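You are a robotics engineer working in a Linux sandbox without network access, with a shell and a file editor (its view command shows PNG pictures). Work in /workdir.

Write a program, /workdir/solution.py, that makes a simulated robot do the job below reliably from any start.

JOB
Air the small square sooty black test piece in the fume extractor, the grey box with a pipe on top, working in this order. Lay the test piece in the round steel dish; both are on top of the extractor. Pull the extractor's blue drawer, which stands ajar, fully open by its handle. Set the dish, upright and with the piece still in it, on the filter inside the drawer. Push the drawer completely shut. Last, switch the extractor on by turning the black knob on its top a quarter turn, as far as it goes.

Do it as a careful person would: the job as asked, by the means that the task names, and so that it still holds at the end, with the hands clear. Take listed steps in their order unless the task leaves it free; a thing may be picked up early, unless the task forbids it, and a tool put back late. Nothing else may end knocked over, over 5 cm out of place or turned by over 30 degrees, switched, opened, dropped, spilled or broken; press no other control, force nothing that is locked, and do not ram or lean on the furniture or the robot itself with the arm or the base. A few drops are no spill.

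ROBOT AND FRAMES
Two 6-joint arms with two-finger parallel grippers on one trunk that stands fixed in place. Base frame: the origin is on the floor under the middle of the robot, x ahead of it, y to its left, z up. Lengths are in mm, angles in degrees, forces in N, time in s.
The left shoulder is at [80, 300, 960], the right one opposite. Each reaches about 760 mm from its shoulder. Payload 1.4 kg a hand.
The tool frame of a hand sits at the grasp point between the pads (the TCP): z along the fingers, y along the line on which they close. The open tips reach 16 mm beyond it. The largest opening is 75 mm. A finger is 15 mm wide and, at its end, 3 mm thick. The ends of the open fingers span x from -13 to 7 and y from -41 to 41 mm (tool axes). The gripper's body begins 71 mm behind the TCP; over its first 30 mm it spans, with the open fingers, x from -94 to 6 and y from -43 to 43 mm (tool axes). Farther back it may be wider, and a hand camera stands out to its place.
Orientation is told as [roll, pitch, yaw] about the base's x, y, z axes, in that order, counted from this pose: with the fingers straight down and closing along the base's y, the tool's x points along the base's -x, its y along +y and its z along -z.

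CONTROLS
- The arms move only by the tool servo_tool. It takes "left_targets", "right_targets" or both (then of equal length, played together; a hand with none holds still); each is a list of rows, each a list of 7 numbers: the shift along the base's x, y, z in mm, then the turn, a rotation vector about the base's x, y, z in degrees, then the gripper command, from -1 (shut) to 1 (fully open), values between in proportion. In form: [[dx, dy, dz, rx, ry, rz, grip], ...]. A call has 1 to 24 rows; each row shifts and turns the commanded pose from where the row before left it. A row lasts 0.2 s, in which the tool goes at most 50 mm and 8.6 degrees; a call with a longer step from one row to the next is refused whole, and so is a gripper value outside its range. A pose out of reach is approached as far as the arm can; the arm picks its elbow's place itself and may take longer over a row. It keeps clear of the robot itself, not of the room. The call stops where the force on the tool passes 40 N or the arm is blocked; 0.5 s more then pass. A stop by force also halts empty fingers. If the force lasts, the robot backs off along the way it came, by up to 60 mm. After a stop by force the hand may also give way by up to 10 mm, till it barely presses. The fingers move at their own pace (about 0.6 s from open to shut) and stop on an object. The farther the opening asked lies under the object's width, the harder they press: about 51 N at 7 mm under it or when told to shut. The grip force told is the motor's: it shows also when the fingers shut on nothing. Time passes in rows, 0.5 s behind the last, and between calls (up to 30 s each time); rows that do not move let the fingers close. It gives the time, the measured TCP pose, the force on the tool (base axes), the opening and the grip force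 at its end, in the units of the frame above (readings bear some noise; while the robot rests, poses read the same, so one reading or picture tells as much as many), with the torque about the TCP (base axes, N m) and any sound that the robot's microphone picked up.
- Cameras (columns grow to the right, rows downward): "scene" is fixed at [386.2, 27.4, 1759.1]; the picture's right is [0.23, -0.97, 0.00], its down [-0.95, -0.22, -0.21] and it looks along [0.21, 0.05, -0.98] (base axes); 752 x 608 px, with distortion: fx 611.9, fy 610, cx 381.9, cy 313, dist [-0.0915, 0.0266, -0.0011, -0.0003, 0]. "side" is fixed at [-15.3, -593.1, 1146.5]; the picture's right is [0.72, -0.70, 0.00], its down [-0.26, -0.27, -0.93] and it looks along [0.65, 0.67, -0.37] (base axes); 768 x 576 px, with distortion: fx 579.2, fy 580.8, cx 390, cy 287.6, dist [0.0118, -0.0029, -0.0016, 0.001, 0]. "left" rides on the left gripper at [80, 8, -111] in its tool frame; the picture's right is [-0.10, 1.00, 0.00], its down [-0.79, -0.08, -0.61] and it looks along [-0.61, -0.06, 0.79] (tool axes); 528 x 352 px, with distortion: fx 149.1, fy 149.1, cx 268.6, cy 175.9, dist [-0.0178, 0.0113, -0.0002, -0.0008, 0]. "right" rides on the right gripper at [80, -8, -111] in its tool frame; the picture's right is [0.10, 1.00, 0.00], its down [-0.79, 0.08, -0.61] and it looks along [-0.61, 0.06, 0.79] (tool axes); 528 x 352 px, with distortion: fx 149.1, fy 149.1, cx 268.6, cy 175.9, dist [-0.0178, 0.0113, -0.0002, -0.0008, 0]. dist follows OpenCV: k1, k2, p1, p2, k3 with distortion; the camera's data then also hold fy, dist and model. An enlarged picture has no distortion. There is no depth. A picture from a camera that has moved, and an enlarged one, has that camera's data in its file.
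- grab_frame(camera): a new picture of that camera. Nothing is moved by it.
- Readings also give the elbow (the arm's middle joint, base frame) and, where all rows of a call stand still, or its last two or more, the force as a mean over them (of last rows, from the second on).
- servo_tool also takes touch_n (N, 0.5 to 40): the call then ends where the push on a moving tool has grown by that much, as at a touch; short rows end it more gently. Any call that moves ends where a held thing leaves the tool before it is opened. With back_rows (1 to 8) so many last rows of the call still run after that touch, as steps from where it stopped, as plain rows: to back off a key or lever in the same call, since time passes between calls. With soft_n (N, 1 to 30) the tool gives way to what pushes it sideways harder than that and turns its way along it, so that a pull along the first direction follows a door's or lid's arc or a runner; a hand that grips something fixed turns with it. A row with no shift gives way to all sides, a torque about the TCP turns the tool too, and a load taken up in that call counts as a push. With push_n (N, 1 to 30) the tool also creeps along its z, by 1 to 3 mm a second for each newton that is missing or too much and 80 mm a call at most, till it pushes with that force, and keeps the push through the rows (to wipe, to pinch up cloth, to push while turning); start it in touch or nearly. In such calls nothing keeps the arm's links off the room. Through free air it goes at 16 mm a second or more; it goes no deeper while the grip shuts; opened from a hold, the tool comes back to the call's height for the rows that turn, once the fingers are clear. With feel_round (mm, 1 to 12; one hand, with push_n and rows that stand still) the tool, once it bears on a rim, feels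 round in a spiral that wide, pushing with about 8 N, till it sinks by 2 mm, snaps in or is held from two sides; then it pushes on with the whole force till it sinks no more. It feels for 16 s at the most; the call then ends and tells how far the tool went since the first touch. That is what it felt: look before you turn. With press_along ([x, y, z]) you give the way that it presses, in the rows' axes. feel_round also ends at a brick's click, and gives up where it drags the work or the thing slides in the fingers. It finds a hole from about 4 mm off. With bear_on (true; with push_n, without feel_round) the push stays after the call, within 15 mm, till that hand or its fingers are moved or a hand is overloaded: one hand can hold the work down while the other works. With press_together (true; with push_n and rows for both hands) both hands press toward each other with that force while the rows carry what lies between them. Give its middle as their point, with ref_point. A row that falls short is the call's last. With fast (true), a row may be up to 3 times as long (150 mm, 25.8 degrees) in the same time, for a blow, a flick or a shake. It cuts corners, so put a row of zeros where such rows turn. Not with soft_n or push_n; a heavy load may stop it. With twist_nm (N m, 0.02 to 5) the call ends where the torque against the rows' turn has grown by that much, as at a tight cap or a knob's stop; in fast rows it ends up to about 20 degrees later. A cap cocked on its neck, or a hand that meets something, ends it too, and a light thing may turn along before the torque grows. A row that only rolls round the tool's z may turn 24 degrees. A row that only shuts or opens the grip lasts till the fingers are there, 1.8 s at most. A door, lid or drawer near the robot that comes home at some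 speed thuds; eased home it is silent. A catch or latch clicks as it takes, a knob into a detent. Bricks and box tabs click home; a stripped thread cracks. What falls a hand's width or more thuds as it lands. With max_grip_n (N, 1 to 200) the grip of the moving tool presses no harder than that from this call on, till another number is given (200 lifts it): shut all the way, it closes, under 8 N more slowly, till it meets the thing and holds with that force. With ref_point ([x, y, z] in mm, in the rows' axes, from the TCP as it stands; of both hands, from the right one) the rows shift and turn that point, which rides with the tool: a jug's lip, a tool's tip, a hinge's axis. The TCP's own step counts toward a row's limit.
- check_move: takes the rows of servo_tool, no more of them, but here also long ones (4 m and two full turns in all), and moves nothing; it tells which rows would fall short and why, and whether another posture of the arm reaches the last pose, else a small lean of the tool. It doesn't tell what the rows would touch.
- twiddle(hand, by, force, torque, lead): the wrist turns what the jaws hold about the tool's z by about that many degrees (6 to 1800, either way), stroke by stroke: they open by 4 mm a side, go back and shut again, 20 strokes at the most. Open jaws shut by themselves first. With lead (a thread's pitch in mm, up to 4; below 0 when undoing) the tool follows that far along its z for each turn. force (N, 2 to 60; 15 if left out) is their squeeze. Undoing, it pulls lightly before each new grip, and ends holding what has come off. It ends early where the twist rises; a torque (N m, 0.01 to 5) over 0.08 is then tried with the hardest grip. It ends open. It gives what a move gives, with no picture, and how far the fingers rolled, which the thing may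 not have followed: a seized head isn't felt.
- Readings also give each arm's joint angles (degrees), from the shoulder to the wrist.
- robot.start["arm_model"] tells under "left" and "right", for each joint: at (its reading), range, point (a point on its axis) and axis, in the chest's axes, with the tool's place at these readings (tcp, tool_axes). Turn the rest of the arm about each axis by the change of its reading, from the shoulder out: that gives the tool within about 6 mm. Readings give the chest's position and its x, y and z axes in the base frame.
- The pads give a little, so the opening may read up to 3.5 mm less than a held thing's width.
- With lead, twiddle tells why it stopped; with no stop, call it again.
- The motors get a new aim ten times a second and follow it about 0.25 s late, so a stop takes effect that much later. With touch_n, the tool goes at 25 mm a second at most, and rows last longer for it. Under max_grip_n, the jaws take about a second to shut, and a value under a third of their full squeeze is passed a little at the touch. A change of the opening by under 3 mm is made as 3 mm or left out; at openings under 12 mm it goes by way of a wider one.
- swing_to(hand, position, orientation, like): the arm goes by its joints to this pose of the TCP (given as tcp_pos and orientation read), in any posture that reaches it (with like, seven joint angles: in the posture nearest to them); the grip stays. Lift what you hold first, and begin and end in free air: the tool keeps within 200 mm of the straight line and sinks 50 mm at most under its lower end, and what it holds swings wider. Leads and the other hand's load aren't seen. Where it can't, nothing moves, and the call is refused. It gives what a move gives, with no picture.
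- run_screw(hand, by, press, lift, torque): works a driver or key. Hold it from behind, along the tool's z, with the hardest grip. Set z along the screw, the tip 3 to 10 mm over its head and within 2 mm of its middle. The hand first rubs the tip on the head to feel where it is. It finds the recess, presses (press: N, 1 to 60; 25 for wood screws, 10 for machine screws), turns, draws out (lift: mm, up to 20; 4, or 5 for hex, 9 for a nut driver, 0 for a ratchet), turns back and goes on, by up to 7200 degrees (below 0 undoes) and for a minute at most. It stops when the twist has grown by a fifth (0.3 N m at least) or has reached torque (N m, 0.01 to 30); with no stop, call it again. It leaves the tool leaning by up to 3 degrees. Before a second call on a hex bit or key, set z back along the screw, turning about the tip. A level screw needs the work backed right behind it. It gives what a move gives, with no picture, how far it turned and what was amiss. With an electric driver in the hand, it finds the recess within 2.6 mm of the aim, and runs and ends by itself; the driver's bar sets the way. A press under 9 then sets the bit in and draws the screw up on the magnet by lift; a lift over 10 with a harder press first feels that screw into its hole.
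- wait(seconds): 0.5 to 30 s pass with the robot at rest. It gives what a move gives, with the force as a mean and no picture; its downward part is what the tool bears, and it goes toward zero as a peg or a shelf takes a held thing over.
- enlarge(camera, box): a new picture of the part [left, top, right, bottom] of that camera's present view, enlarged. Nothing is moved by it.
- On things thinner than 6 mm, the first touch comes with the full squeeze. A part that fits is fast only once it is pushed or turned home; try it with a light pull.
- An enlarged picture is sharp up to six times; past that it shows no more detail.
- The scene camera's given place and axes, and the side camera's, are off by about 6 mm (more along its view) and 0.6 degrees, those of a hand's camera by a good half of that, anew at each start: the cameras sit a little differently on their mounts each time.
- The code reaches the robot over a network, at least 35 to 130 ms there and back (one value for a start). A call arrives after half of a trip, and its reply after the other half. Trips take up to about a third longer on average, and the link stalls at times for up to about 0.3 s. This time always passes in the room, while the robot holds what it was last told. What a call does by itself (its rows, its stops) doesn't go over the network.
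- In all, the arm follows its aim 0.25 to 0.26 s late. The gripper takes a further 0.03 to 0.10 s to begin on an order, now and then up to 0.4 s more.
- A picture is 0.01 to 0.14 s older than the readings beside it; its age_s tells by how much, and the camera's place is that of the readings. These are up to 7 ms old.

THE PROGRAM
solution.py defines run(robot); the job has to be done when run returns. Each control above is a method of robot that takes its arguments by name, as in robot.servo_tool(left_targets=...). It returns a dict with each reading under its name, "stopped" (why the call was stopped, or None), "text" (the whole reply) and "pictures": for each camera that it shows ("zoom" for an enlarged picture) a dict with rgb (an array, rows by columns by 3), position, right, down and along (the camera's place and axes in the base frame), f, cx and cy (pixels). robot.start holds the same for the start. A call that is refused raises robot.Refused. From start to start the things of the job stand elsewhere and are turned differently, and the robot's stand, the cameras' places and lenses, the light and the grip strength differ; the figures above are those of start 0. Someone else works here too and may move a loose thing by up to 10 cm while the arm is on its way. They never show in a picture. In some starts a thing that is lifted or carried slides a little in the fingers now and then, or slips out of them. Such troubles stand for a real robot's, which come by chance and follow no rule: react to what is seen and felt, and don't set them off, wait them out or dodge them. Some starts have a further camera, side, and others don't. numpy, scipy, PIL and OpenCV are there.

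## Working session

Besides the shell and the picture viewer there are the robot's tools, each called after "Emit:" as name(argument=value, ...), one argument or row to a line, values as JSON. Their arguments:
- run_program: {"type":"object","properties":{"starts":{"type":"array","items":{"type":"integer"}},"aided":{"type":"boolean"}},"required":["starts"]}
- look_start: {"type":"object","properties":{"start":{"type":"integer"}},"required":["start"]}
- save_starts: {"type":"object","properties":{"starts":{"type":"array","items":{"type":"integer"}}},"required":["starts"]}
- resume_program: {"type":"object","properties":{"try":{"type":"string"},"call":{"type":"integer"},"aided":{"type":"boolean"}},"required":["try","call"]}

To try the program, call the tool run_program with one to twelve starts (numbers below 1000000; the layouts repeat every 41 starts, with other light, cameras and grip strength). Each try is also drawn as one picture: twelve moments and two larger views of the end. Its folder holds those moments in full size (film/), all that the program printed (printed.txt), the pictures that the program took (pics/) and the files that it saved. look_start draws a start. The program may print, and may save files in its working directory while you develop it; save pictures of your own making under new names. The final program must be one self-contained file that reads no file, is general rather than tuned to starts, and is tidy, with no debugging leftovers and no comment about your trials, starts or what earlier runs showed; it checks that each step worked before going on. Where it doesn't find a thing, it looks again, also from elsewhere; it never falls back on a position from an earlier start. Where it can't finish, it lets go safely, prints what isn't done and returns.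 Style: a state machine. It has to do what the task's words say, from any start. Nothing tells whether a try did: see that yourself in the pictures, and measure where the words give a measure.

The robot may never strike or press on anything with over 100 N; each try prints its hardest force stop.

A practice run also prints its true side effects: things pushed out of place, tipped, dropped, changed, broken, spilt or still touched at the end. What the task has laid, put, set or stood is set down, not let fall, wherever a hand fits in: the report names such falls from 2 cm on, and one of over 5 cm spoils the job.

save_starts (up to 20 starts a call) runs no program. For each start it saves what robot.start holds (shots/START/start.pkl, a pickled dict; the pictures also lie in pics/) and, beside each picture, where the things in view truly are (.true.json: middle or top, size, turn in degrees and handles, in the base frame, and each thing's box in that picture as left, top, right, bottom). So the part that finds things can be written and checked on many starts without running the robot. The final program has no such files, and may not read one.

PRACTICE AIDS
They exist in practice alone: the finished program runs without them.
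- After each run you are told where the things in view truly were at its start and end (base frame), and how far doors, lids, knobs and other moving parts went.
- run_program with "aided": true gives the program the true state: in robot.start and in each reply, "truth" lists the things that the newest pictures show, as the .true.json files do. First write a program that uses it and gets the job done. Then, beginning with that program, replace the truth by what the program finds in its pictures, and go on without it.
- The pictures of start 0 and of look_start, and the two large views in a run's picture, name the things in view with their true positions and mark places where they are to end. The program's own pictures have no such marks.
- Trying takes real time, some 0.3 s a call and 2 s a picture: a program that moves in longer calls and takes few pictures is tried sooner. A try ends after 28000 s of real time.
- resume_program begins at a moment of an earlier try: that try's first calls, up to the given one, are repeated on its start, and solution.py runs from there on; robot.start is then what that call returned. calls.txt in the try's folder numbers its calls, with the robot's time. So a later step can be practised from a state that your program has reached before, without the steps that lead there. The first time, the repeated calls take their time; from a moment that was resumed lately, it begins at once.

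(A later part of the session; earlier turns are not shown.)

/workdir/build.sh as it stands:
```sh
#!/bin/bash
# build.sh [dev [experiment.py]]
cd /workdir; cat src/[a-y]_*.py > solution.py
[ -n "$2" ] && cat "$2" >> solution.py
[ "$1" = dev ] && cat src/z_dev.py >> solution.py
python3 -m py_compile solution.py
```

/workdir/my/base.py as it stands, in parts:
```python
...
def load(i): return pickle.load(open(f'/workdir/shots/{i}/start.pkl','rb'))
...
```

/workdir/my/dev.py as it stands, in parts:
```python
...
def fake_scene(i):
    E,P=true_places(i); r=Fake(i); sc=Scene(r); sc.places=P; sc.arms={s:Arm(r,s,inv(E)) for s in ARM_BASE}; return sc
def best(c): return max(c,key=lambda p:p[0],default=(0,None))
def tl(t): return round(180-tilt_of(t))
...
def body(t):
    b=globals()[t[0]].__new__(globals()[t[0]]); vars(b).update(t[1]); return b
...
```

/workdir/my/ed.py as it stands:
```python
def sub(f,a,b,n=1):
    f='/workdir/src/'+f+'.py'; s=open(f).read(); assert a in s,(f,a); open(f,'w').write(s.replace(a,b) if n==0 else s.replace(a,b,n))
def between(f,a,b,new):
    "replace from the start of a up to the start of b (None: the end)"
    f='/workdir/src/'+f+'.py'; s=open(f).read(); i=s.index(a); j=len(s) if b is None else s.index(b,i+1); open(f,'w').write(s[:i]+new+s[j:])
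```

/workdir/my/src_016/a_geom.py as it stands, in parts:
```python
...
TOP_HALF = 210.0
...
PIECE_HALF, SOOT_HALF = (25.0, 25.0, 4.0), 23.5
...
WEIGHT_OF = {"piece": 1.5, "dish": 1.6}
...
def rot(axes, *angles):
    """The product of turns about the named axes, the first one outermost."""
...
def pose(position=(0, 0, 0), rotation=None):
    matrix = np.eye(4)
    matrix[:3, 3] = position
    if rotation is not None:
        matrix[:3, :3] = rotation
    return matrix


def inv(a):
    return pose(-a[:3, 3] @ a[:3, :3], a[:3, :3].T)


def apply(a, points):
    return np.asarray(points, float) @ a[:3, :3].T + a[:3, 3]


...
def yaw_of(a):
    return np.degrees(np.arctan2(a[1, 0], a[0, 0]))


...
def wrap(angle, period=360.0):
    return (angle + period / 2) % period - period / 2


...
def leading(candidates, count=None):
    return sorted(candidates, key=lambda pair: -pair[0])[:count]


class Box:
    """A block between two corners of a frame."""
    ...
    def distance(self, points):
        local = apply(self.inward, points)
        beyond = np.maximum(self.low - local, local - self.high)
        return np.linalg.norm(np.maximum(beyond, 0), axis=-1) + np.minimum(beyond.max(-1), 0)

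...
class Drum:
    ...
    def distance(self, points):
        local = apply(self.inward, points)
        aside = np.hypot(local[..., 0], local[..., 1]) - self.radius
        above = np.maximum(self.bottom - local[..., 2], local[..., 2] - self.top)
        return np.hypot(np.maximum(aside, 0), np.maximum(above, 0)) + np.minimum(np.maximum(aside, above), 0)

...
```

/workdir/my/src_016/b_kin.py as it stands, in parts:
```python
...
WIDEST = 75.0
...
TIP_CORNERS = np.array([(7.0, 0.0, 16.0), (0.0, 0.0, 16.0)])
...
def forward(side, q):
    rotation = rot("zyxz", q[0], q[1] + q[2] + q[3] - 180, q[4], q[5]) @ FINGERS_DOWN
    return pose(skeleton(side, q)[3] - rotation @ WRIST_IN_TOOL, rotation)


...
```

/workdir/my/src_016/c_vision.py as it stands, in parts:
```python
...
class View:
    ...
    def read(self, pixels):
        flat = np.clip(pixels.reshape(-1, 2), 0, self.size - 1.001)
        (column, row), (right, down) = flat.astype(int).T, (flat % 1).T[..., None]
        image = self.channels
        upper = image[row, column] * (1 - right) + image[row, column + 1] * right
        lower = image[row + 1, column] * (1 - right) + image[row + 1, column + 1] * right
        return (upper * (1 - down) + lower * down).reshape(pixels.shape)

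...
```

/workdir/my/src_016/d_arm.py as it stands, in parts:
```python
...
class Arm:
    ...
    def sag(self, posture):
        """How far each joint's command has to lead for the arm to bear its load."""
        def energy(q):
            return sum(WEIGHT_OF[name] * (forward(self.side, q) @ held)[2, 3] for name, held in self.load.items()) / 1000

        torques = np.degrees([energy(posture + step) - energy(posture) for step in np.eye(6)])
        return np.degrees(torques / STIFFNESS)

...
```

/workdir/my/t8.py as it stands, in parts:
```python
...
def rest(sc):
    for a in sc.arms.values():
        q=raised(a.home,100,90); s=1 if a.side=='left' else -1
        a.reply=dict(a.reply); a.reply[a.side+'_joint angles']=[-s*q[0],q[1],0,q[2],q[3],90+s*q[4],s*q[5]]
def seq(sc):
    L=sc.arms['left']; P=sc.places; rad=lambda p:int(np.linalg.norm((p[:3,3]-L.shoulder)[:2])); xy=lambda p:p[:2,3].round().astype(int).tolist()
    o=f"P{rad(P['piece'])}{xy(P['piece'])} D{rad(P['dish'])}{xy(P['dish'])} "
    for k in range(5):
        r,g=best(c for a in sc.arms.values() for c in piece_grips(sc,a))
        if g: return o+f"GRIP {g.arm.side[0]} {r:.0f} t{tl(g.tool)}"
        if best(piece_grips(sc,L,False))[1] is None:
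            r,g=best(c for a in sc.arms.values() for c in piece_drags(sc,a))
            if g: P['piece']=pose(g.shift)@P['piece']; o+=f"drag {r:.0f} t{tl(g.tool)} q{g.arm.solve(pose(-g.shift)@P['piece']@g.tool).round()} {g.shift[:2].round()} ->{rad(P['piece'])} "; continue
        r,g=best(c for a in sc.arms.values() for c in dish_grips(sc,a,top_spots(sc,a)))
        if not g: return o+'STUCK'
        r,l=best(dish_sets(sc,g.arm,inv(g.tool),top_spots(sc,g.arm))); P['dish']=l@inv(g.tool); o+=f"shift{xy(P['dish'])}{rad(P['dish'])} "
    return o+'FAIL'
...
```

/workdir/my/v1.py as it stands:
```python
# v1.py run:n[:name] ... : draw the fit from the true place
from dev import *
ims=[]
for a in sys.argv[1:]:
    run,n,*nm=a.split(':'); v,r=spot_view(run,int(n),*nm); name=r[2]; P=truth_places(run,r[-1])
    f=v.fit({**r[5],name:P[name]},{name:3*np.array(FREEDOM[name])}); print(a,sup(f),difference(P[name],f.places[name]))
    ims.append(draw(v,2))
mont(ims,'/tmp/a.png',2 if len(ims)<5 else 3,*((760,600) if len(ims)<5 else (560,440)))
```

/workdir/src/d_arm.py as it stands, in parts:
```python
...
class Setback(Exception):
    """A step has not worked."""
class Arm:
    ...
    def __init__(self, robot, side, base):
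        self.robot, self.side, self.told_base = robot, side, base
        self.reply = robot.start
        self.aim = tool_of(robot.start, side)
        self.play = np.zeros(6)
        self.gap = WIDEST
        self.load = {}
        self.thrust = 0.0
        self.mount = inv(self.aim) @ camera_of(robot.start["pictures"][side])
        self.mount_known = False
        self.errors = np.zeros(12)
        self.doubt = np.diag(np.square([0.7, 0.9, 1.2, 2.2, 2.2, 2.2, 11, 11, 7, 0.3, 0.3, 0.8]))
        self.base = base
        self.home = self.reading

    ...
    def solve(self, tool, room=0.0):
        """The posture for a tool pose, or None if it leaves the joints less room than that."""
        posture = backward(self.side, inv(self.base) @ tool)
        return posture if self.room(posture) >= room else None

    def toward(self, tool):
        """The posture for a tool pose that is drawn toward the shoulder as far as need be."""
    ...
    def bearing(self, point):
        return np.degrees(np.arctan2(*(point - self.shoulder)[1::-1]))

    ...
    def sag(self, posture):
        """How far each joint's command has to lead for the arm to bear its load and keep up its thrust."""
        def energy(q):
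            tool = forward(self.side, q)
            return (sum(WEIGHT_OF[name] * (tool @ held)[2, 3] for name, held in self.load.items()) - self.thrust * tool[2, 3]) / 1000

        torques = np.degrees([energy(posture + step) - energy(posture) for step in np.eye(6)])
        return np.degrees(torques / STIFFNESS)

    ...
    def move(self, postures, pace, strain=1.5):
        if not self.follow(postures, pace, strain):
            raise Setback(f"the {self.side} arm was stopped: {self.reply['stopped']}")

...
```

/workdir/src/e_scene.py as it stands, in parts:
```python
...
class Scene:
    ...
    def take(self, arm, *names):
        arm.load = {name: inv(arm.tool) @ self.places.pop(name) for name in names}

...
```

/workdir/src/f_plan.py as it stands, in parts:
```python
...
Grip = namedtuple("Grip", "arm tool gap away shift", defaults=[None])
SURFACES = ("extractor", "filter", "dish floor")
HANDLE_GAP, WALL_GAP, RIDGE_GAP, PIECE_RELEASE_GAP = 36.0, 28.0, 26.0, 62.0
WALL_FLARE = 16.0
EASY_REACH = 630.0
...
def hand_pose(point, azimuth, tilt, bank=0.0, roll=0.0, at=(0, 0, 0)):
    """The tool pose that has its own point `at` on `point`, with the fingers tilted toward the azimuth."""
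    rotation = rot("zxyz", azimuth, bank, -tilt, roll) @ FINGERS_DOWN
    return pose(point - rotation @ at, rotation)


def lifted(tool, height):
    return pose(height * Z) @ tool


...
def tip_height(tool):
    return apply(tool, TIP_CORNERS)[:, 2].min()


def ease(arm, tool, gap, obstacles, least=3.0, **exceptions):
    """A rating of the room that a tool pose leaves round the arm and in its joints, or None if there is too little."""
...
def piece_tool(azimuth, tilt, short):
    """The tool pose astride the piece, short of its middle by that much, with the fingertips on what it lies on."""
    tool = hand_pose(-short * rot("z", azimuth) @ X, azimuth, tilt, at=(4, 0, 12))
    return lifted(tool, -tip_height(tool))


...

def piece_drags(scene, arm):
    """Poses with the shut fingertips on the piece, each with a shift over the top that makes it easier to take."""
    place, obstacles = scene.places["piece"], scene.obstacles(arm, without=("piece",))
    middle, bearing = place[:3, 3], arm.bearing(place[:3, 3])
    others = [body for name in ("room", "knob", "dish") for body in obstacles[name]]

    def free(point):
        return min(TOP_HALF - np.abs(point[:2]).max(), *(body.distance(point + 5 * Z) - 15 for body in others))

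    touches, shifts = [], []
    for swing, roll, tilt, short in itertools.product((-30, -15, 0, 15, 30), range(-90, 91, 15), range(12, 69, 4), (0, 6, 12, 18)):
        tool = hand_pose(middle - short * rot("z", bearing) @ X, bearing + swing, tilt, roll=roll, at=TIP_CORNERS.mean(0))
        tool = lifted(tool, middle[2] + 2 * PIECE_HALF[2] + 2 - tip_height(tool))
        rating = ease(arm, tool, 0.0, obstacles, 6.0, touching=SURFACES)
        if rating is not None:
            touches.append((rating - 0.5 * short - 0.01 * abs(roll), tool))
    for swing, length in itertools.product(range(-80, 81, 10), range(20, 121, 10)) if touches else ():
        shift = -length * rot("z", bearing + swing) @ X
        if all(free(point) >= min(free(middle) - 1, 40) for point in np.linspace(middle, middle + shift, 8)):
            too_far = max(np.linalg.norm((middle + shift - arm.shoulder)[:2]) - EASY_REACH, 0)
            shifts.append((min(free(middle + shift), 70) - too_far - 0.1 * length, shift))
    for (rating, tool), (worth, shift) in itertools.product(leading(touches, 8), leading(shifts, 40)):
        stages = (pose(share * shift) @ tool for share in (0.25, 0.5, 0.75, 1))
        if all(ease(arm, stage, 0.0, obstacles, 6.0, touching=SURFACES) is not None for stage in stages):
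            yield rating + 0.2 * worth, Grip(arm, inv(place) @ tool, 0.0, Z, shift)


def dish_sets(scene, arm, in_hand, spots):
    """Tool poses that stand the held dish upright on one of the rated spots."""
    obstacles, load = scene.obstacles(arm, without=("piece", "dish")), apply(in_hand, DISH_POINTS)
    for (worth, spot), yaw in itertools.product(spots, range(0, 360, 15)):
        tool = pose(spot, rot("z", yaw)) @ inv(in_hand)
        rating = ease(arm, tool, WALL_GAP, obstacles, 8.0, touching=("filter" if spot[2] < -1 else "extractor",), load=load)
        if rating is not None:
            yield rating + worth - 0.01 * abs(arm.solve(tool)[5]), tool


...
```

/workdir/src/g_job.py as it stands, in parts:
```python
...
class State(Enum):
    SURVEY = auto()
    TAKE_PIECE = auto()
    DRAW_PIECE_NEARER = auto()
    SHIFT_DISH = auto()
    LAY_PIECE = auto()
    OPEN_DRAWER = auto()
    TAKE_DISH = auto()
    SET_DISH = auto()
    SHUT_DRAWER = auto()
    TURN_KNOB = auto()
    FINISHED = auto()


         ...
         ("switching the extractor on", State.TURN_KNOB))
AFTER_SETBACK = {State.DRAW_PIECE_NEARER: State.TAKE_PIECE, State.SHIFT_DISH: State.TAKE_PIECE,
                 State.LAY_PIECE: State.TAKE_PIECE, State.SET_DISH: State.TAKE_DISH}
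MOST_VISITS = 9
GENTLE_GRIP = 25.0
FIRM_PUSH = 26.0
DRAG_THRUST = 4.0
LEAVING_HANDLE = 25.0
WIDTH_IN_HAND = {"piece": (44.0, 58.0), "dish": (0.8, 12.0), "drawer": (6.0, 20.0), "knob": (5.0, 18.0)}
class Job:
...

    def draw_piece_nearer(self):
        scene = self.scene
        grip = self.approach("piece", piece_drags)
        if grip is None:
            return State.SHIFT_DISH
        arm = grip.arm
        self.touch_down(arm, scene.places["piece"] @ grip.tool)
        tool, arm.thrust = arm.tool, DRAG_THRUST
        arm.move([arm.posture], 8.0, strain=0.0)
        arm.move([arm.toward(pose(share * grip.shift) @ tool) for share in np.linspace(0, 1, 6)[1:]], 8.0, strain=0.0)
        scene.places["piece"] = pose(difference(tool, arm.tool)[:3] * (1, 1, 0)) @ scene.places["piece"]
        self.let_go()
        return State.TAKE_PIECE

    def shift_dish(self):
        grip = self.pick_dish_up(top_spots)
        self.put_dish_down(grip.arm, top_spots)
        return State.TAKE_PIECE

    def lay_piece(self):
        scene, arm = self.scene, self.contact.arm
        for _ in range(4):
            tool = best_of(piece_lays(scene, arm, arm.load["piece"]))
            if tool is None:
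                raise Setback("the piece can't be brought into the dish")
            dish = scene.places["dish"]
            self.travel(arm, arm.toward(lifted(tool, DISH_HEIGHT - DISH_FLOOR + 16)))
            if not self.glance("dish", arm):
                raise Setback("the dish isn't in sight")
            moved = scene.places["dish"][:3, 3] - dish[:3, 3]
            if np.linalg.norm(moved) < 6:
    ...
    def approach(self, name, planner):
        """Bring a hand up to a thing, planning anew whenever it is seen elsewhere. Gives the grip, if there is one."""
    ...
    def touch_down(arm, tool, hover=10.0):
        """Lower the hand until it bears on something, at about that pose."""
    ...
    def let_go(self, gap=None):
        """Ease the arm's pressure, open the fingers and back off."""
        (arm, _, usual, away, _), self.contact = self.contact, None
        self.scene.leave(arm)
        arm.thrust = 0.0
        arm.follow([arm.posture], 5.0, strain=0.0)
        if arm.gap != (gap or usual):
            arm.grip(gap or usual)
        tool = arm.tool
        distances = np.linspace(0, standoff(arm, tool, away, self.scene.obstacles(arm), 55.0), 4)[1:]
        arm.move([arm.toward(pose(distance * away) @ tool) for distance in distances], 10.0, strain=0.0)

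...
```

```bash
cd /workdir/my && python3 - <<'E'
from ed import *
between('f_plan','def piece_drags','def dish_sets','''def piece_shifts(scene, arm, azimuths, lengths):
    """Shifts of the piece over the top that keep it off the edge and other things, rated by how well it then lies."""
    middle, obstacles = scene.places["piece"][:3, 3], scene.obstacles(arm)
    others = [body for name in ("room", "knob", "dish") for body in obstacles[name]]

    def free(point):
        return min(TOP_HALF - np.abs(point[:2]).max(), *(body.distance(point + 5 * Z) - 15 for body in others))

    for azimuth, length in itertools.product(azimuths, lengths):
        shift = length * rot("z", azimuth) @ X
        before, after = (np.linalg.norm((point - arm.shoulder)[:2]) for point in (middle, middle + shift))
        if after < before and all(free(point) >= min(free(middle) - 1, 40) for point in np.linspace(middle, middle + shift, 8)):
            yield min(free(middle + shift), 70) - max(after - EASY_REACH, 0) - 0.1 * length, shift


def sweeps(scene, arm, gap, tools, shifts):
    """Pairs tool poses at the piece with the shifts that the hand can make from there."""
    place, obstacles = scene.places["piece"], scene.obstacles(arm, without=("piece",))
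    for (rating, tool), (worth, shift) in itertools.product(leading(tools, 4), leading(shifts, 40)) if tools else ():
        stages = (pose(share * shift + 4 * Z) @ place @ tool for share in (0.25, 0.5, 0.75, 1))
        if all(ease(arm, stage, gap, obstacles, 2.0, touching=SURFACES) is not None for stage in stages):
            yield rating + 0.2 * worth, Grip(arm, tool, gap, Z, shift)


def piece_drags(scene, arm):
    """Pinches of the piece's near end, each with a shift that makes it easier to take."""
    place, obstacles = scene.places["piece"], scene.obstacles(arm, without=("piece",))
    pinches = []
    for side, skew in itertools.product(range(0, 360, 90), range(-30, 31, 5)):
        corner = np.sqrt(2) * PIECE_HALF[0] * np.sin(np.radians(45 - abs(skew)))
        for tilt, bite in itertools.product((*range(10, 40, 10), *range(40, 81, 2)), (2, 5, 8, 12)):
            tool = piece_tool(side + skew, tilt, max(corner - bite, 0))
            rating = ease(arm, place @ tool, WIDEST, obstacles, 2.0, touching=SURFACES)
            if rating is not None:
                pinches.append((0.8 * rating + bite - 0.1 * abs(skew) - 0.05 * tilt, tool))
    yield from sweeps(scene, arm, WIDEST, pinches, piece_shifts(scene, arm, range(0, 360, 10), range(20, 121, 10)))


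def piece_pushes(scene, arm):
    """Poses with the shut fingertips beside the piece, each with a push that makes it easier to take."""
    place, obstacles = scene.places["piece"], scene.obstacles(arm)
    for azimuth in yaw_of(place) + np.arange(0, 360, 90):
        shifts, pokes = list(piece_shifts(scene, arm, [azimuth], (30, 45, 60))), []
        for swing, roll, tilt, behind in itertools.product((-20, 0, 20), range(-90, 91, 15), range(12, 73, 4), (33, 38)) if shifts else ():
            point = place[:3, 3] - behind * rot("z", azimuth) @ X
            tool = hand_pose(point, arm.bearing(point) + swing, tilt, roll=roll, at=TIP_CORNERS.mean(0))
            tool = lifted(tool, point[2] + 2 - tip_height(tool))
            rating = ease(arm, tool, 0.0, obstacles, touching=SURFACES)
            if rating is not None:
                pokes.append((rating - 0.01 * abs(roll), inv(place) @ tool))
        yield from sweeps(scene, arm, 0.0, pokes, shifts)


''')
between('g_job','    def draw_piece_nearer','    def shift_dish','''    def draw_piece_nearer(self):
        scene = self.scene
        grip = self.approach("piece", piece_drags)
        if grip is None:
            return State.PUSH_PIECE_NEARER
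        arm, tool = grip.arm, scene.places["piece"] @ grip.tool
        self.touch_down(arm, tool)
        arm.grip(0.0, GENTLE_GRIP)
        if arm.opening < WIDTH_IN_HAND["piece"][0]:
            raise Setback("the fingers don't hold the piece")
        self.taken_from = scene.places["piece"]
        scene.take(arm, "piece")
        arm.move([arm.toward(pose(share * grip.shift + 4 * Z) @ tool) for share in np.linspace(0, 1, 6)], 8.0, strain=0.0)
        self.touch_down(arm, pose(grip.shift) @ tool, 4.0)
        self.let_go()
        return State.TAKE_PIECE

    def push_piece_nearer(self):
        scene = self.scene
        grip = self.approach("piece", piece_pushes)
        if grip is None:
            return State.SHIFT_DISH
        arm, tool = grip.arm, scene.places["piece"] @ grip.tool
        self.touch_down(arm, tool)
        arm.move([arm.toward(pose(share * grip.shift - 6 * Z) @ tool) for share in np.linspace(0, 1, 6)], 8.0)
        scene.places["piece"] = pose(grip.shift) @ scene.places["piece"]
        self.let_go()
        return State.TAKE_PIECE

''')
sub('g_job','    SHIFT_DISH = auto()','    PUSH_PIECE_NEARER = auto()\n    SHIFT_DISH = auto()')
between('g_job','AFTER_SETBACK','MOST_VISITS','''AFTER_SETBACK = {State.DRAW_PIECE_NEARER: State.TAKE_PIECE, State.PUSH_PIECE_NEARER: State.TAKE_PIECE,
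                 State.SHIFT_DISH: State.TAKE_PIECE, State.LAY_PIECE: State.TAKE_PIECE, State.SET_DISH: State.TAKE_DISH}
''')
sub('g_job','        arm.thrust = 0.0\n','')
sub('g_job','DRAG_THRUST = 4.0\n','')
sub('d_arm','        self.thrust = 0.0\n','')
sub('d_arm','''to bear its load and keep up its thrust."""
        def energy(q):
            tool = forward(self.side, q)
            return (sum(WEIGHT_OF[name] * (tool @ held)[2, 3] for name, held in self.load.items()) - self.thrust * tool[2, 3]) / 1000
''','''to bear its load."""
        def energy(q):
            return sum(WEIGHT_OF[name] * (forward(self.side, q) @ held)[2, 3] for name, held in self.load.items()) / 1000
''')
s=open('t8.py').read()
s=s.replace("""        r,g=best(c for a in sc.arms.values() for c in dish_grips""","""            r,g=best(c for a in sc.arms.values() for c in piece_pushes(sc,a))
            if g: o+=f"push {r:.0f} t{tl(g.tool)} q{g.arm.solve(P['piece']@g.tool).round()} {g.shift[:2].round()} "; P['piece']=pose(g.shift*.8)@P['piece']; o+=f"->{rad(P['piece'])} "; continue
        if noshift: return o+'NOSHIFT'
        r,g=best(c for a in sc.arms.values() for c in dish_grips""").replace('def seq(sc)','def seq(sc,noshift=False)')
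open('t8.py','w').write(s)
E
cat > t18.py <<'E'
from t8 import *
rng=np.random.default_rng(int(sys.argv[1]))
for k in range(int(sys.argv[2])):
    sc=fake_scene(rng.choice([0,1,37,35,32])); rest(sc); L=sc.arms['left']
    while True:
        p=np.r_[rng.uniform(-160,60),rng.uniform(-60,160),0]; r=np.linalg.norm((p-L.shoulder)[:2])
        if 712<r<746 and np.linalg.norm(p-sc.places['dish'][:3,3])>140: break
    yaw=rng.uniform(0,90); sc.places['piece']=pose(p,rot('z',yaw))
    import re
    print(f"skew{wrap(yaw-L.bearing(p),90):.0f}",re.sub(r' q\[.*?\]','',seq(sc,True)),flush=True)
E
export OMP_NUM_THREADS=1; python3 t8.py 37 38; (python3 t18.py 0 20 > /tmp/o1 2>&1 &  python3 t18.py 1 20 >/tmp/o2 2>&1; wait); sort -k2 /tmp/o1 /tmp/o2
```

```text
37 P719[-37, 122] D624[-44, -67] push 3 t60 q[ -6.  81.  30.  10. -19. -56.] [  4. -30.] ->708 drag 21 t54 q[-10.  76.  35.  16. -11.  -8.] [-89. -16.] ->626 GRIP l 36 t44 15s
skew45 P713[-43, 20] D638[-45, -129] NOSHIFT
skew4 P713[-99, 141] D612[-114, -6] drag 20 t72 [-66. -24.] ->649 GRIP l 15 t64
skew-13 P714[-82, 56] D671[-51, -99] GRIP l 25 t60
skew22 P716[-127, 120] D671[-51, -99] GRIP l 22 t64
skew-41 P716[-132, 130] D638[-45, -129] GRIP l 21 t68
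skew30 P717[5, 82] D614[-28, -66] NOSHIFT
skew-10 P719[-33, 117] D624[-44, -67] drag 20 t54 [-78. -45.] ->629 GRIP l 36 t40
skew-17 P719[-51, 154] D614[-28, -66] drag 15 t54 [-69. -58.] ->629 GRIP l 36 t40
skew20 P720[-79, 62] D671[-51, -99] drag 16 t62 [-69. -58.] ->630 GRIP l 30 t48
skew44 P720[-97, 148] D612[-114, -6] GRIP l 14 t68
skew-40 P721[-102, 97] D671[-51, -99] GRIP l 19 t68
skew-41 P722[-38, 144] D614[-28, -66] NOSHIFT
skew41 P722[26, -33] D612[-114, -6] NOSHIFT
skew-17 P724[-99, 97] D671[-51, -99] GRIP l 29 t68
skew31 P725[-31, 125] D624[-44, -67] NOSHIFT
skew-5 P725[37, -49] D612[-114, -6] NOSHIFT
skew9 P726[-121, 130] D671[-51, -99] GRIP l 27 t68
skew21 P728[-20, 114] D624[-44, -67] NOSHIFT
skew11 P729[-118, 130] D671[-51, -99] GRIP l 24 t68
skew8 P729[0, 84] D624[-44, -67] NOSHIFT
skew39 P729[38, -41] D612[-114, -6] NOSHIFT
skew39 P731[27, 73] D614[-28, -66] NOSHIFT
skew23 P732[-31, 151] D614[-28, -66] NOSHIFT
skew-7 P732[-8, 123] D614[-28, -66] push -2 t60 [ 16. -25.] ->730 NOSHIFT
skew31 P733[-12, 10] D638[-45, -129] NOSHIFT
skew-34 P733[-59, 124] D612[-114, -6] NOSHIFT
skew27 P734[-3, 98] D624[-44, -67] NOSHIFT
skew-37 P734[11, 75] D624[-44, -67] NOSHIFT
skew-44 P735[-114, 139] D638[-45, -129] drag 31 t72 [ -21. -118.] ->640 GRIP l 33 t52
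skew-1 P735[-22, 144] D614[-28, -66] NOSHIFT
skew29 P735[-69, 75] D671[-51, -99] NOSHIFT
skew-2 P735[18, 63] D624[-44, -67] push -3 t56 [ 13. -27.] ->734 NOSHIFT
skew40 P736[21, 90] D614[-28, -66] NOSHIFT
skew19 P737[-19, 128] D624[-44, -67] NOSHIFT
skew27 P737[-29, 142] D624[-44, -67] NOSHIFT
skew-2 P741[-74, 106] D638[-45, -129] drag 17 t70 [ -60. -104.] ->629 GRIP l 36 t44
skew41 P742[-101, 130] D671[-51, -99] drag 24 t76 [ -41. -113.] ->643 GRIP l 31 t56
skew34 P743[-8, 141] D614[-28, -66] NOSHIFT
skew-35 P744[-5, 121] D624[-44, -67] NOSHIFT
skew-1 P745[-54, 137] D612[-114, -6] NOSHIFT
```

```bash
cd /workdir/my && cat > t19.py <<'E'
from t8 import *
sc=fake_scene(37); rest(sc); L=sc.arms['left']; b=L.bearing(sc.places['piece'][:3,3])
obs={'extractor':[Box((-2000,-2000,-800),(2000,2000,0))]}
for gap in (0,40,75):
  for roll in (0,30,45,60,75,90,105):
    bestr=(0,)
    for swing,tilt in itertools.product(range(-30,31,10),range(44,80,2)):
        t=hand_pose(np.zeros(3),b+swing,tilt,roll=roll); tips=apply(t,[(x,y,15.5) for x in (6.5,-4) for y in (-gap/2-2.5,gap/2+2.5)]); low=tips[tips[:,2].argmin()]
        t=pose(-low+L.shoulder*(1,1,0))@t
        if ease(L,pose(660*rot('z',b)@X)@t,gap,obs,3.0,touching=SURFACES) is None: continue
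        r=660
        while L.solve(pose((r+1)*rot('z',b)@X)@t) is not None: r+=1
        bestr=max(bestr,(r,swing,tilt))
    print(gap,roll,bestr)
E
OMP_NUM_THREADS=1 python3 t19.py
```

```text
0 0 (699, 0, 52)
0 30 (712, 10, 54)
0 45 (725, 10, 56)
0 60 (748, 20, 62)
0 75 (750, 20, 60)
0 90 (757, 20, 60)
0 105 (730, 10, 48)
40 0 (701, 10, 52)
40 30 (711, 0, 56)
40 45 (733, 10, 62)
40 60 (758, 10, 70)
40 75 (762, 20, 70)
40 90 (767, 20, 70)
40 105 (736, 10, 54)
75 0 (705, 20, 52)
75 30 (719, 0, 60)
75 45 (738, 0, 66)
75 60 (756, 10, 72)
75 75 (757, 10, 70)
75 90 (763, 20, 70)
75 105 (726, 10, 54)
```

```bash
cd /workdir/my && python3 - <<'E'
from ed import *
between('f_plan','def piece_pushes','def dish_sets','''def piece_pushes(scene, arm):
    """Poses with the lower fingertip of the rolled hand beside the piece, each with a push that makes it easier to take."""
    place, obstacles = scene.places["piece"], scene.obstacles(arm)
    tips = np.vstack([TIP_CORNERS + sign * (PUSH_GAP / 2 + 2.5) * Y for sign in (-1, 1)])
    for azimuth in yaw_of(place) + np.arange(0, 360, 90):
        shifts, pokes = list(piece_shifts(scene, arm, [azimuth], (30, 45, 60))), []
        for swing, roll, tilt, behind in itertools.product(range(-40, 41, 10), range(-90, 91, 15), range(30, 75, 4), (32, 36, 40)):
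            point = place[:3, 3] - behind * rot("z", azimuth) @ X
            tool = hand_pose(point, arm.bearing(point) + swing, tilt, roll=roll)
            tool = tool @ pose(-tips[np.argmin(tips @ tool[2, :3])])
            rating = ease(arm, tool, PUSH_GAP, obstacles, touching=SURFACES) if shifts else None
            if rating is not None:
                pokes.append((rating - 0.4 * behind - 0.01 * abs(roll), inv(place) @ tool))
        yield from sweeps(scene, arm, PUSH_GAP, pokes, shifts)


''')
sub('f_plan','HANDLE_GAP, WALL_GAP, RIDGE_GAP, PIECE_RELEASE_GAP = 36.0, 28.0, 26.0, 62.0','HANDLE_GAP, WALL_GAP, RIDGE_GAP, PUSH_GAP, PIECE_RELEASE_GAP = 36.0, 28.0, 26.0, 40.0, 62.0')
E
export OMP_NUM_THREADS=1; python3 t8.py 37 38; (python3 t18.py 0 20 > /tmp/o1 2>&1 &  python3 t18.py 1 20 >/tmp/o2 2>&1; wait); sort -k2 /tmp/o1 /tmp/o2 | grep -E "push|NOSH" | cut -c1-200
```

```text
37 P719[-37, 122] D624[-44, -67] push -8 t70 q[ -1.  82.  39. -10. -16.  69.] [  4. -30.] ->708 drag 21 t54 q[-10.  76.  35.  16. -11.  -8.] [-89. -16.] ->626 GRIP l 36 t44 20s
skew45 P713[-43, 20] D638[-45, -129] NOSHIFT
skew30 P717[5, 82] D614[-28, -66] NOSHIFT
skew-41 P722[-38, 144] D614[-28, -66] NOSHIFT
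skew41 P722[26, -33] D612[-114, -6] NOSHIFT
skew31 P725[-31, 125] D624[-44, -67] NOSHIFT
skew-5 P725[37, -49] D612[-114, -6] push -17 t62 [  9. -29.] ->723 drag 24 t70 [-71. -84.] ->629 GRIP l 36 t40
skew21 P728[-20, 114] D624[-44, -67] push -13 t66 [-37.  26.] ->716 drag 18 t54 [-85. -31.] ->629 GRIP l 36 t40
skew8 P729[0, 84] D624[-44, -67] NOSHIFT
skew39 P729[38, -41] D612[-114, -6] NOSHIFT
skew39 P731[27, 73] D614[-28, -66] NOSHIFT
skew23 P732[-31, 151] D614[-28, -66] push -18 t70 [-27.  13.] ->723 NOSHIFT
skew-7 P732[-8, 123] D614[-28, -66] push -11 t66 [ 16. -25.] ->730 NOSHIFT
skew31 P733[-12, 10] D638[-45, -129] NOSHIFT
skew-34 P733[-59, 124] D612[-114, -6] NOSHIFT
skew27 P734[-3, 98] D624[-44, -67] NOSHIFT
skew-37 P734[11, 75] D624[-44, -67] NOSHIFT
skew-1 P735[-22, 144] D614[-28, -66] NOSHIFT
skew29 P735[-69, 75] D671[-51, -99] NOSHIFT
skew-2 P735[18, 63] D624[-44, -67] push -12 t66 [ 13. -27.] ->734 NOSHIFT
skew40 P736[21, 90] D614[-28, -66] NOSHIFT
skew19 P737[-19, 128] D624[-44, -67] push -16 t70 [-24.  18.] ->729 push -12 t70 [-24.  18.] ->722 drag 14 t54 [-77. -64.] ->622 GRIP l 36 t40
skew27 P737[-29, 142] D624[-44, -67] NOSHIFT
skew34 P743[-8, 141] D614[-28, -66] NOSHIFT
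skew-35 P744[-5, 121] D624[-44, -67] NOSHIFT
skew-1 P745[-54, 137] D612[-114, -6] NOSHIFT
```

```bash
cd /workdir/my && OMP_NUM_THREADS=1 python3 v1.py 018_start71:11 018_start71:16:piece 018_start71:23 016_start38:82; cd ..; ./build.sh dev
```

```text
018_start71:11 pi0.74/40 [ 1.8 -0.4  0.   0.   0.  -0.6]
018_start71:16:piece pi0.80/21 [ 0.8 -1.1  0.   0.   0.  -2. ]
018_start71:23 pi0.67/33 [ 1.8 -0.3  0.   0.   0.  -0.5]
016_start38:82 pi0.57/40 [-0.2 -1.7  0.   0.   0.   1.6]
```

View /tmp/a.png

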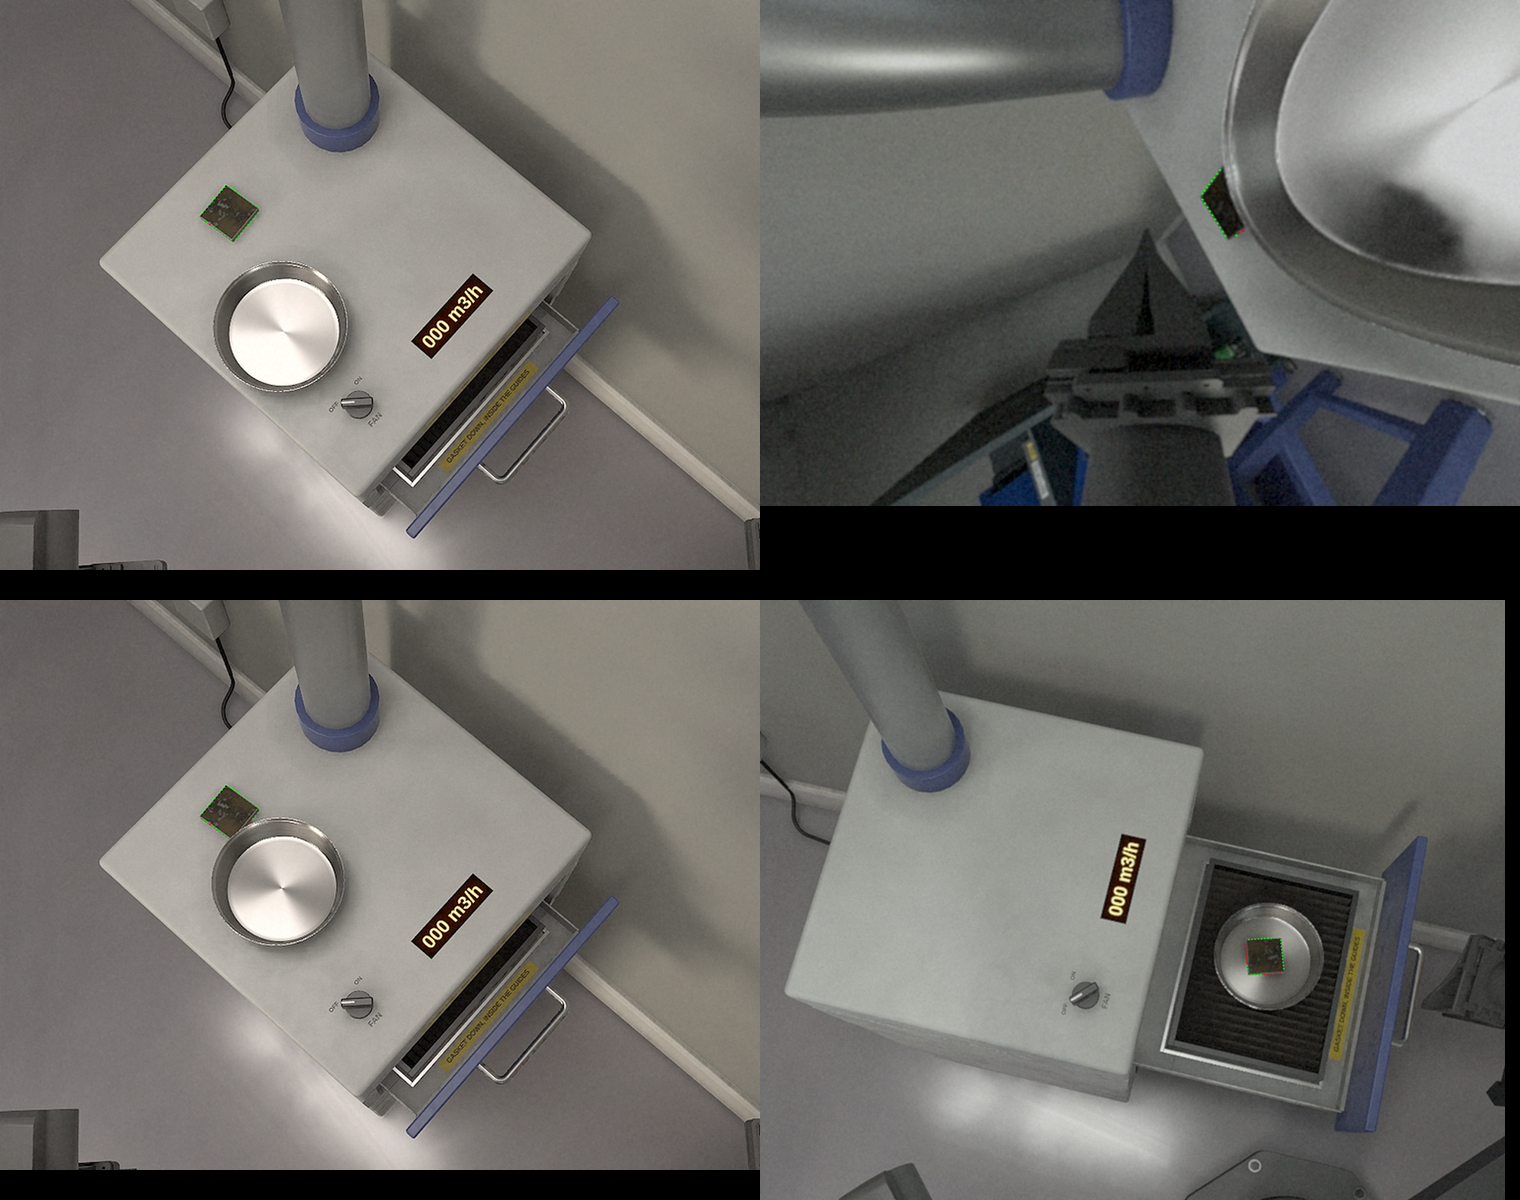

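Emit:
run_program(
  starts=[37,71,78,13,14,16,17,18],
  aided=true,
)

```text
start 37: the program ran to its end; ended at 354 s after 190 calls; force stops 0; side effects: none; picture: runs/019_start37/film.png
truly, at the start (base frame, mm): sooty test piece middle [767.0, 169.0, 804.0], turned 142.0 degrees; steel parts dish middle [628.0, 40.0, 821.0], turned -72.0 degrees; filter drawer middle [547.0, -104.0, 607.0], slid to 60.0 (shut 0.0, open 300.0); used filter middle [622.0, -28.0, 584.0], turned -45.0 degrees; extractor switch middle [516.0, 50.0, 811.0], turned to 0.0 degrees (shut 0.0, open 90.0); fire extinguisher middle [154.0, -650.0, 809.0], turned -135.0 degrees
truly, at the end (base frame, mm): sooty test piece middle [676.0, 8.0, 623.0], turned 129.0 degrees; steel parts dish middle [672.0, 13.0, 626.0], turned -99.0 degrees; filter drawer middle [589.0, -61.0, 607.0], slid to -0.0 (shut 0.0, open 300.0); used filter middle [665.0, 14.0, 584.0], turned -45.0 degrees; extractor switch middle [517.0, 49.0, 811.0], turned to 90.0 degrees (shut 0.0, open 90.0)
truly, parts that move: filter drawer slides from 0 (shut) to 300 (open) mm: 60 at the start, -0 to 300 on the way, -0 at the end; extractor switch turns from 0 (shut) to 90 (open) degrees: 0 at the start, 0 to 90 on the way, 90 at the end

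start 71: the program ran to its end; ended at 309 s after 166 calls; force stops 0; side effects: none; picture: runs/019_start71/film.png
truly, at the start (base frame, mm): sooty test piece middle [791.0, 228.0, 804.0], turned -130.0 degrees; steel parts dish middle [640.0, 166.0, 821.0], turned 28.0 degrees; filter drawer middle [582.0, -68.0, 607.0], slid to 60.0 (shut 0.0, open 300.0); used filter middle [658.0, 7.0, 584.0], turned -45.0 degrees; extractor switch middle [552.0, 85.0, 811.0], turned to 0.0 degrees (shut 0.0, open 90.0); fire extinguisher middle [190.0, -615.0, 809.0], turned -135.0 degrees
truly, at the end (base frame, mm): sooty test piece middle [708.0, 46.0, 623.0], turned -121.0 degrees; steel parts dish middle [708.0, 46.0, 626.0], turned 10.0 degrees; filter drawer middle [625.0, -26.0, 607.0], slid to -0.0 (shut 0.0, open 300.0); used filter middle [700.0, 49.0, 584.0], turned -45.0 degrees; extractor switch middle [552.0, 85.0, 811.0], turned to 89.4 degrees (shut 0.0, open 90.0); fire extinguisher middle [190.0, -615.0, 809.0], turned -135.0 degrees
truly, parts that move: filter drawer slides from 0 (shut) to 300 (open) mm: 60 at the start, 0 to 300 on the way, -0 at the end; extractor switch turns from 0 (shut) to 90 (open) degrees: 0 at the start, 0 to 90 on the way, 89.4 at the end

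start 78: the program ran to its end; ended at 446 s after 232 calls; force stops 0; side effects: none; picture: runs/019_start78/film.png
truly, at the start (base frame, mm): sooty test piece middle [767.0, 169.0, 804.0], turned 142.0 degrees; steel parts dish middle [628.0, 40.0, 821.0], turned -72.0 degrees; filter drawer middle [547.0, -104.0, 607.0], slid to 60.0 (shut 0.0, open 300.0); used filter middle [622.0, -28.0, 584.0], turned -45.0 degrees; extractor switch middle [516.0, 50.0, 811.0], turned to 0.0 degrees (shut 0.0, open 90.0); fire extinguisher middle [154.0, -650.0, 809.0], turned -135.0 degrees
truly, at the end (base frame, mm): sooty test piece middle [684.0, 3.0, 623.0], turned 112.0 degrees; steel parts dish middle [671.0, 19.0, 626.0], turned -115.0 degrees; filter drawer middle [589.0, -61.0, 607.0], slid to -0.0 (shut 0.0, open 300.0); used filter middle [665.0, 14.0, 584.0], turned -45.0 degrees; extractor switch middle [517.0, 49.0, 811.0], turned to 90.0 degrees (shut 0.0, open 90.0); fire extinguisher middle [154.0, -650.0, 809.0], turned -135.0 degrees
truly, parts that move: filter drawer slides from 0 (shut) to 300 (open) mm: 60 at the start, -0 to 300 on the way, -0 at the end; extractor switch turns from 0 (shut) to 90 (open) degrees: 0 at the start, 0 to 90 on the way, 90 at the end

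start 13: the program ran to its end; ended at 346 s after 194 calls; force stops 0; side effects: none; picture: runs/019_start13/film.png
truly, at the start (base frame, mm): sooty test piece middle [682.0, 231.0, 804.0], turned 35.0 degrees; steel parts dish middle [610.0, 99.0, 821.0], turned -132.0 degrees; filter drawer middle [441.0, -68.0, 607.0], slid to 60.0 (shut 0.0, open 300.0); used filter middle [516.0, 7.0, 584.0], turned -45.0 degrees; extractor switch middle [410.0, 85.0, 811.0], turned to 0.0 degrees (shut 0.0, open 90.0)
truly, at the end (base frame, mm): filter drawer middle [483.0, -26.0, 607.0], slid to -0.0 (shut 0.0, open 300.0); used filter middle [559.0, 49.0, 584.0], turned -45.0 degrees; extractor switch middle [411.0, 85.0, 811.0], turned to 90.0 degrees (shut 0.0, open 90.0)
truly, parts that move: filter drawer slides from 0 (shut) to 300 (open) mm: 60 at the start, -0 to 300 on the way, -0 at the end; extractor switch turns from 0 (shut) to 90 (open) degrees: 0 at the start, 0 to 90 on the way, 90 at the end

start 14: the program ran to its end; ended at 266 s after 145 calls; force stops 0; side effects: none; picture: runs/019_start14/film.png
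truly, at the start (base frame, mm): sooty test piece middle [730.0, 286.0, 804.0], turned 39.0 degrees; steel parts dish middle [612.0, 25.0, 821.0], turned -160.0 degrees; filter drawer middle [511.0, -68.0, 607.0], slid to 60.0 (shut 0.0, open 300.0); used filter middle [587.0, 7.0, 584.0], turned -45.0 degrees; extractor switch middle [481.0, 85.0, 811.0], turned to 0.0 degrees (shut 0.0, open 90.0)
truly, at the end (base frame, mm): filter drawer middle [554.0, -26.0, 607.0], slid to -0.0 (shut 0.0, open 300.0); used filter middle [629.0, 49.0, 584.0], turned -45.0 degrees; extractor switch middle [481.0, 85.0, 811.0], turned to 90.0 degrees (shut 0.0, open 90.0)
truly, parts that move: filter drawer slides from 0 (shut) to 300 (open) mm: 60 at the start, -0 to 300 on the way, -0 at the end; extractor switch turns from 0 (shut) to 90 (open) degrees: 0 at the start, 0 to 90 on the way, 90 at the end

start 16: the program ran to its end; ended at 268 s after 138 calls; force stops 0; side effects: none; picture: runs/019_start16/film.png
truly, at the start (base frame, mm): sooty test piece middle [711.0, 325.0, 804.0], turned -34.0 degrees; steel parts dish middle [591.0, 108.0, 821.0], turned 25.0 degrees; filter drawer middle [547.0, -33.0, 607.0], slid to 60.0 (shut 0.0, open 300.0); used filter middle [622.0, 42.0, 584.0], turned -45.0 degrees; extractor switch middle [516.0, 121.0, 811.0], turned to 0.5 degrees (shut 0.0, open 90.0); fire extinguisher middle [154.0, -580.0, 809.0], turned -135.0 degrees
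truly, at the end (base frame, mm): sooty test piece middle [669.0, 81.0, 623.0], turned -72.0 degrees; steel parts dish middle [667.0, 85.0, 626.0], turned -25.0 degrees; filter drawer middle [589.0, 9.0, 607.0], slid to -0.0 (shut 0.0, open 300.0); used filter middle [665.0, 85.0, 584.0], turned -45.0 degrees; extractor switch middle [517.0, 120.0, 811.0], turned to 89.9 degrees (shut 0.0, open 90.0); fire extinguisher middle [154.0, -580.0, 809.0], turned -135.0 degrees
truly, parts that move: filter drawer slides from 0 (shut) to 300 (open) mm: 60 at the start, -0 to 300 on the way, -0 at the end; extractor switch turns from 0 (shut) to 90 (open) degrees: 0.5 at the start, 0.1 to 90 on the way, 89.9 at the end

start 17: the program ran to its end; ended at 264 s after 147 calls; force stops 0; side effects: none; picture: runs/019_start17/film.png
truly, at the start (base frame, mm): sooty test piece middle [750.0, 216.0, 804.0], turned -29.0 degrees; steel parts dish middle [639.0, 58.0, 821.0], turned 155.0 degrees; filter drawer middle [511.0, -68.0, 607.0], slid to 60.0 (shut 0.0, open 300.0); used filter middle [587.0, 7.0, 584.0], turned -45.0 degrees; extractor switch middle [481.0, 85.0, 811.0], turned to 0.0 degrees (shut 0.0, open 90.0); fire extinguisher middle [119.0, -615.0, 809.0], turned -135.0 degrees
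truly, at the end (base frame, mm): sooty test piece middle [637.0, 42.0, 623.0], turned -24.0 degrees; steel parts dish middle [635.0, 43.0, 626.0], turned 153.0 degrees; filter drawer middle [554.0, -26.0, 607.0], slid to -0.0 (shut 0.0, open 300.0); used filter middle [629.0, 49.0, 584.0], turned -45.0 degrees; extractor switch middle [481.0, 85.0, 811.0], turned to 89.3 degrees (shut 0.0, open 90.0)
truly, parts that move: filter drawer slides from 0 (shut) to 300 (open) mm: 60 at the start, -0 to 300 on the way, -0 at the end; extractor switch turns from 0 (shut) to 90 (open) degrees: 0 at the start, 0 to 90 on the way, 89.3 at the end

start 18: the program ran to its end; ended at 270 s after 143 calls; force stops 0; side effects: none; picture: runs/019_start18/film.png
truly, at the start (base frame, mm): sooty test piece middle [713.0, 212.0, 804.0], turned 79.0 degrees; steel parts dish middle [584.0, 127.0, 821.0], turned 160.0 degrees; filter drawer middle [511.0, -68.0, 607.0], slid to 60.0 (shut 0.0, open 300.0); used filter middle [587.0, 7.0, 584.0], turned -45.0 degrees; extractor switch middle [481.0, 85.0, 811.0], turned to 0.0 degrees (shut 0.0, open 90.0); fire extinguisher middle [119.0, -615.0, 809.0], turned -135.0 degrees
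truly, at the end (base frame, mm): sooty test piece middle [647.0, 35.0, 623.0], turned 67.0 degrees; steel parts dish middle [635.0, 42.0, 626.0], turned 155.0 degrees; filter drawer middle [554.0, -26.0, 607.0], slid to -0.0 (shut 0.0, open 300.0); used filter middle [629.0, 49.0, 584.0], turned -45.0 degrees; extractor switch middle [481.0, 85.0, 811.0], turned to 90.0 degrees (shut 0.0, open 90.0); fire extinguisher middle [119.0, -615.0, 809.0], turned -135.0 degrees
truly, parts that move: filter drawer slides from 0 (shut) to 300 (open) mm: 60 at the start, -0 to 300 on the way, -0 at the end; extractor switch turns from 0 (shut) to 90 (open) degrees: 0 at the start, 0 to 90 on the way, 90 at the end
```

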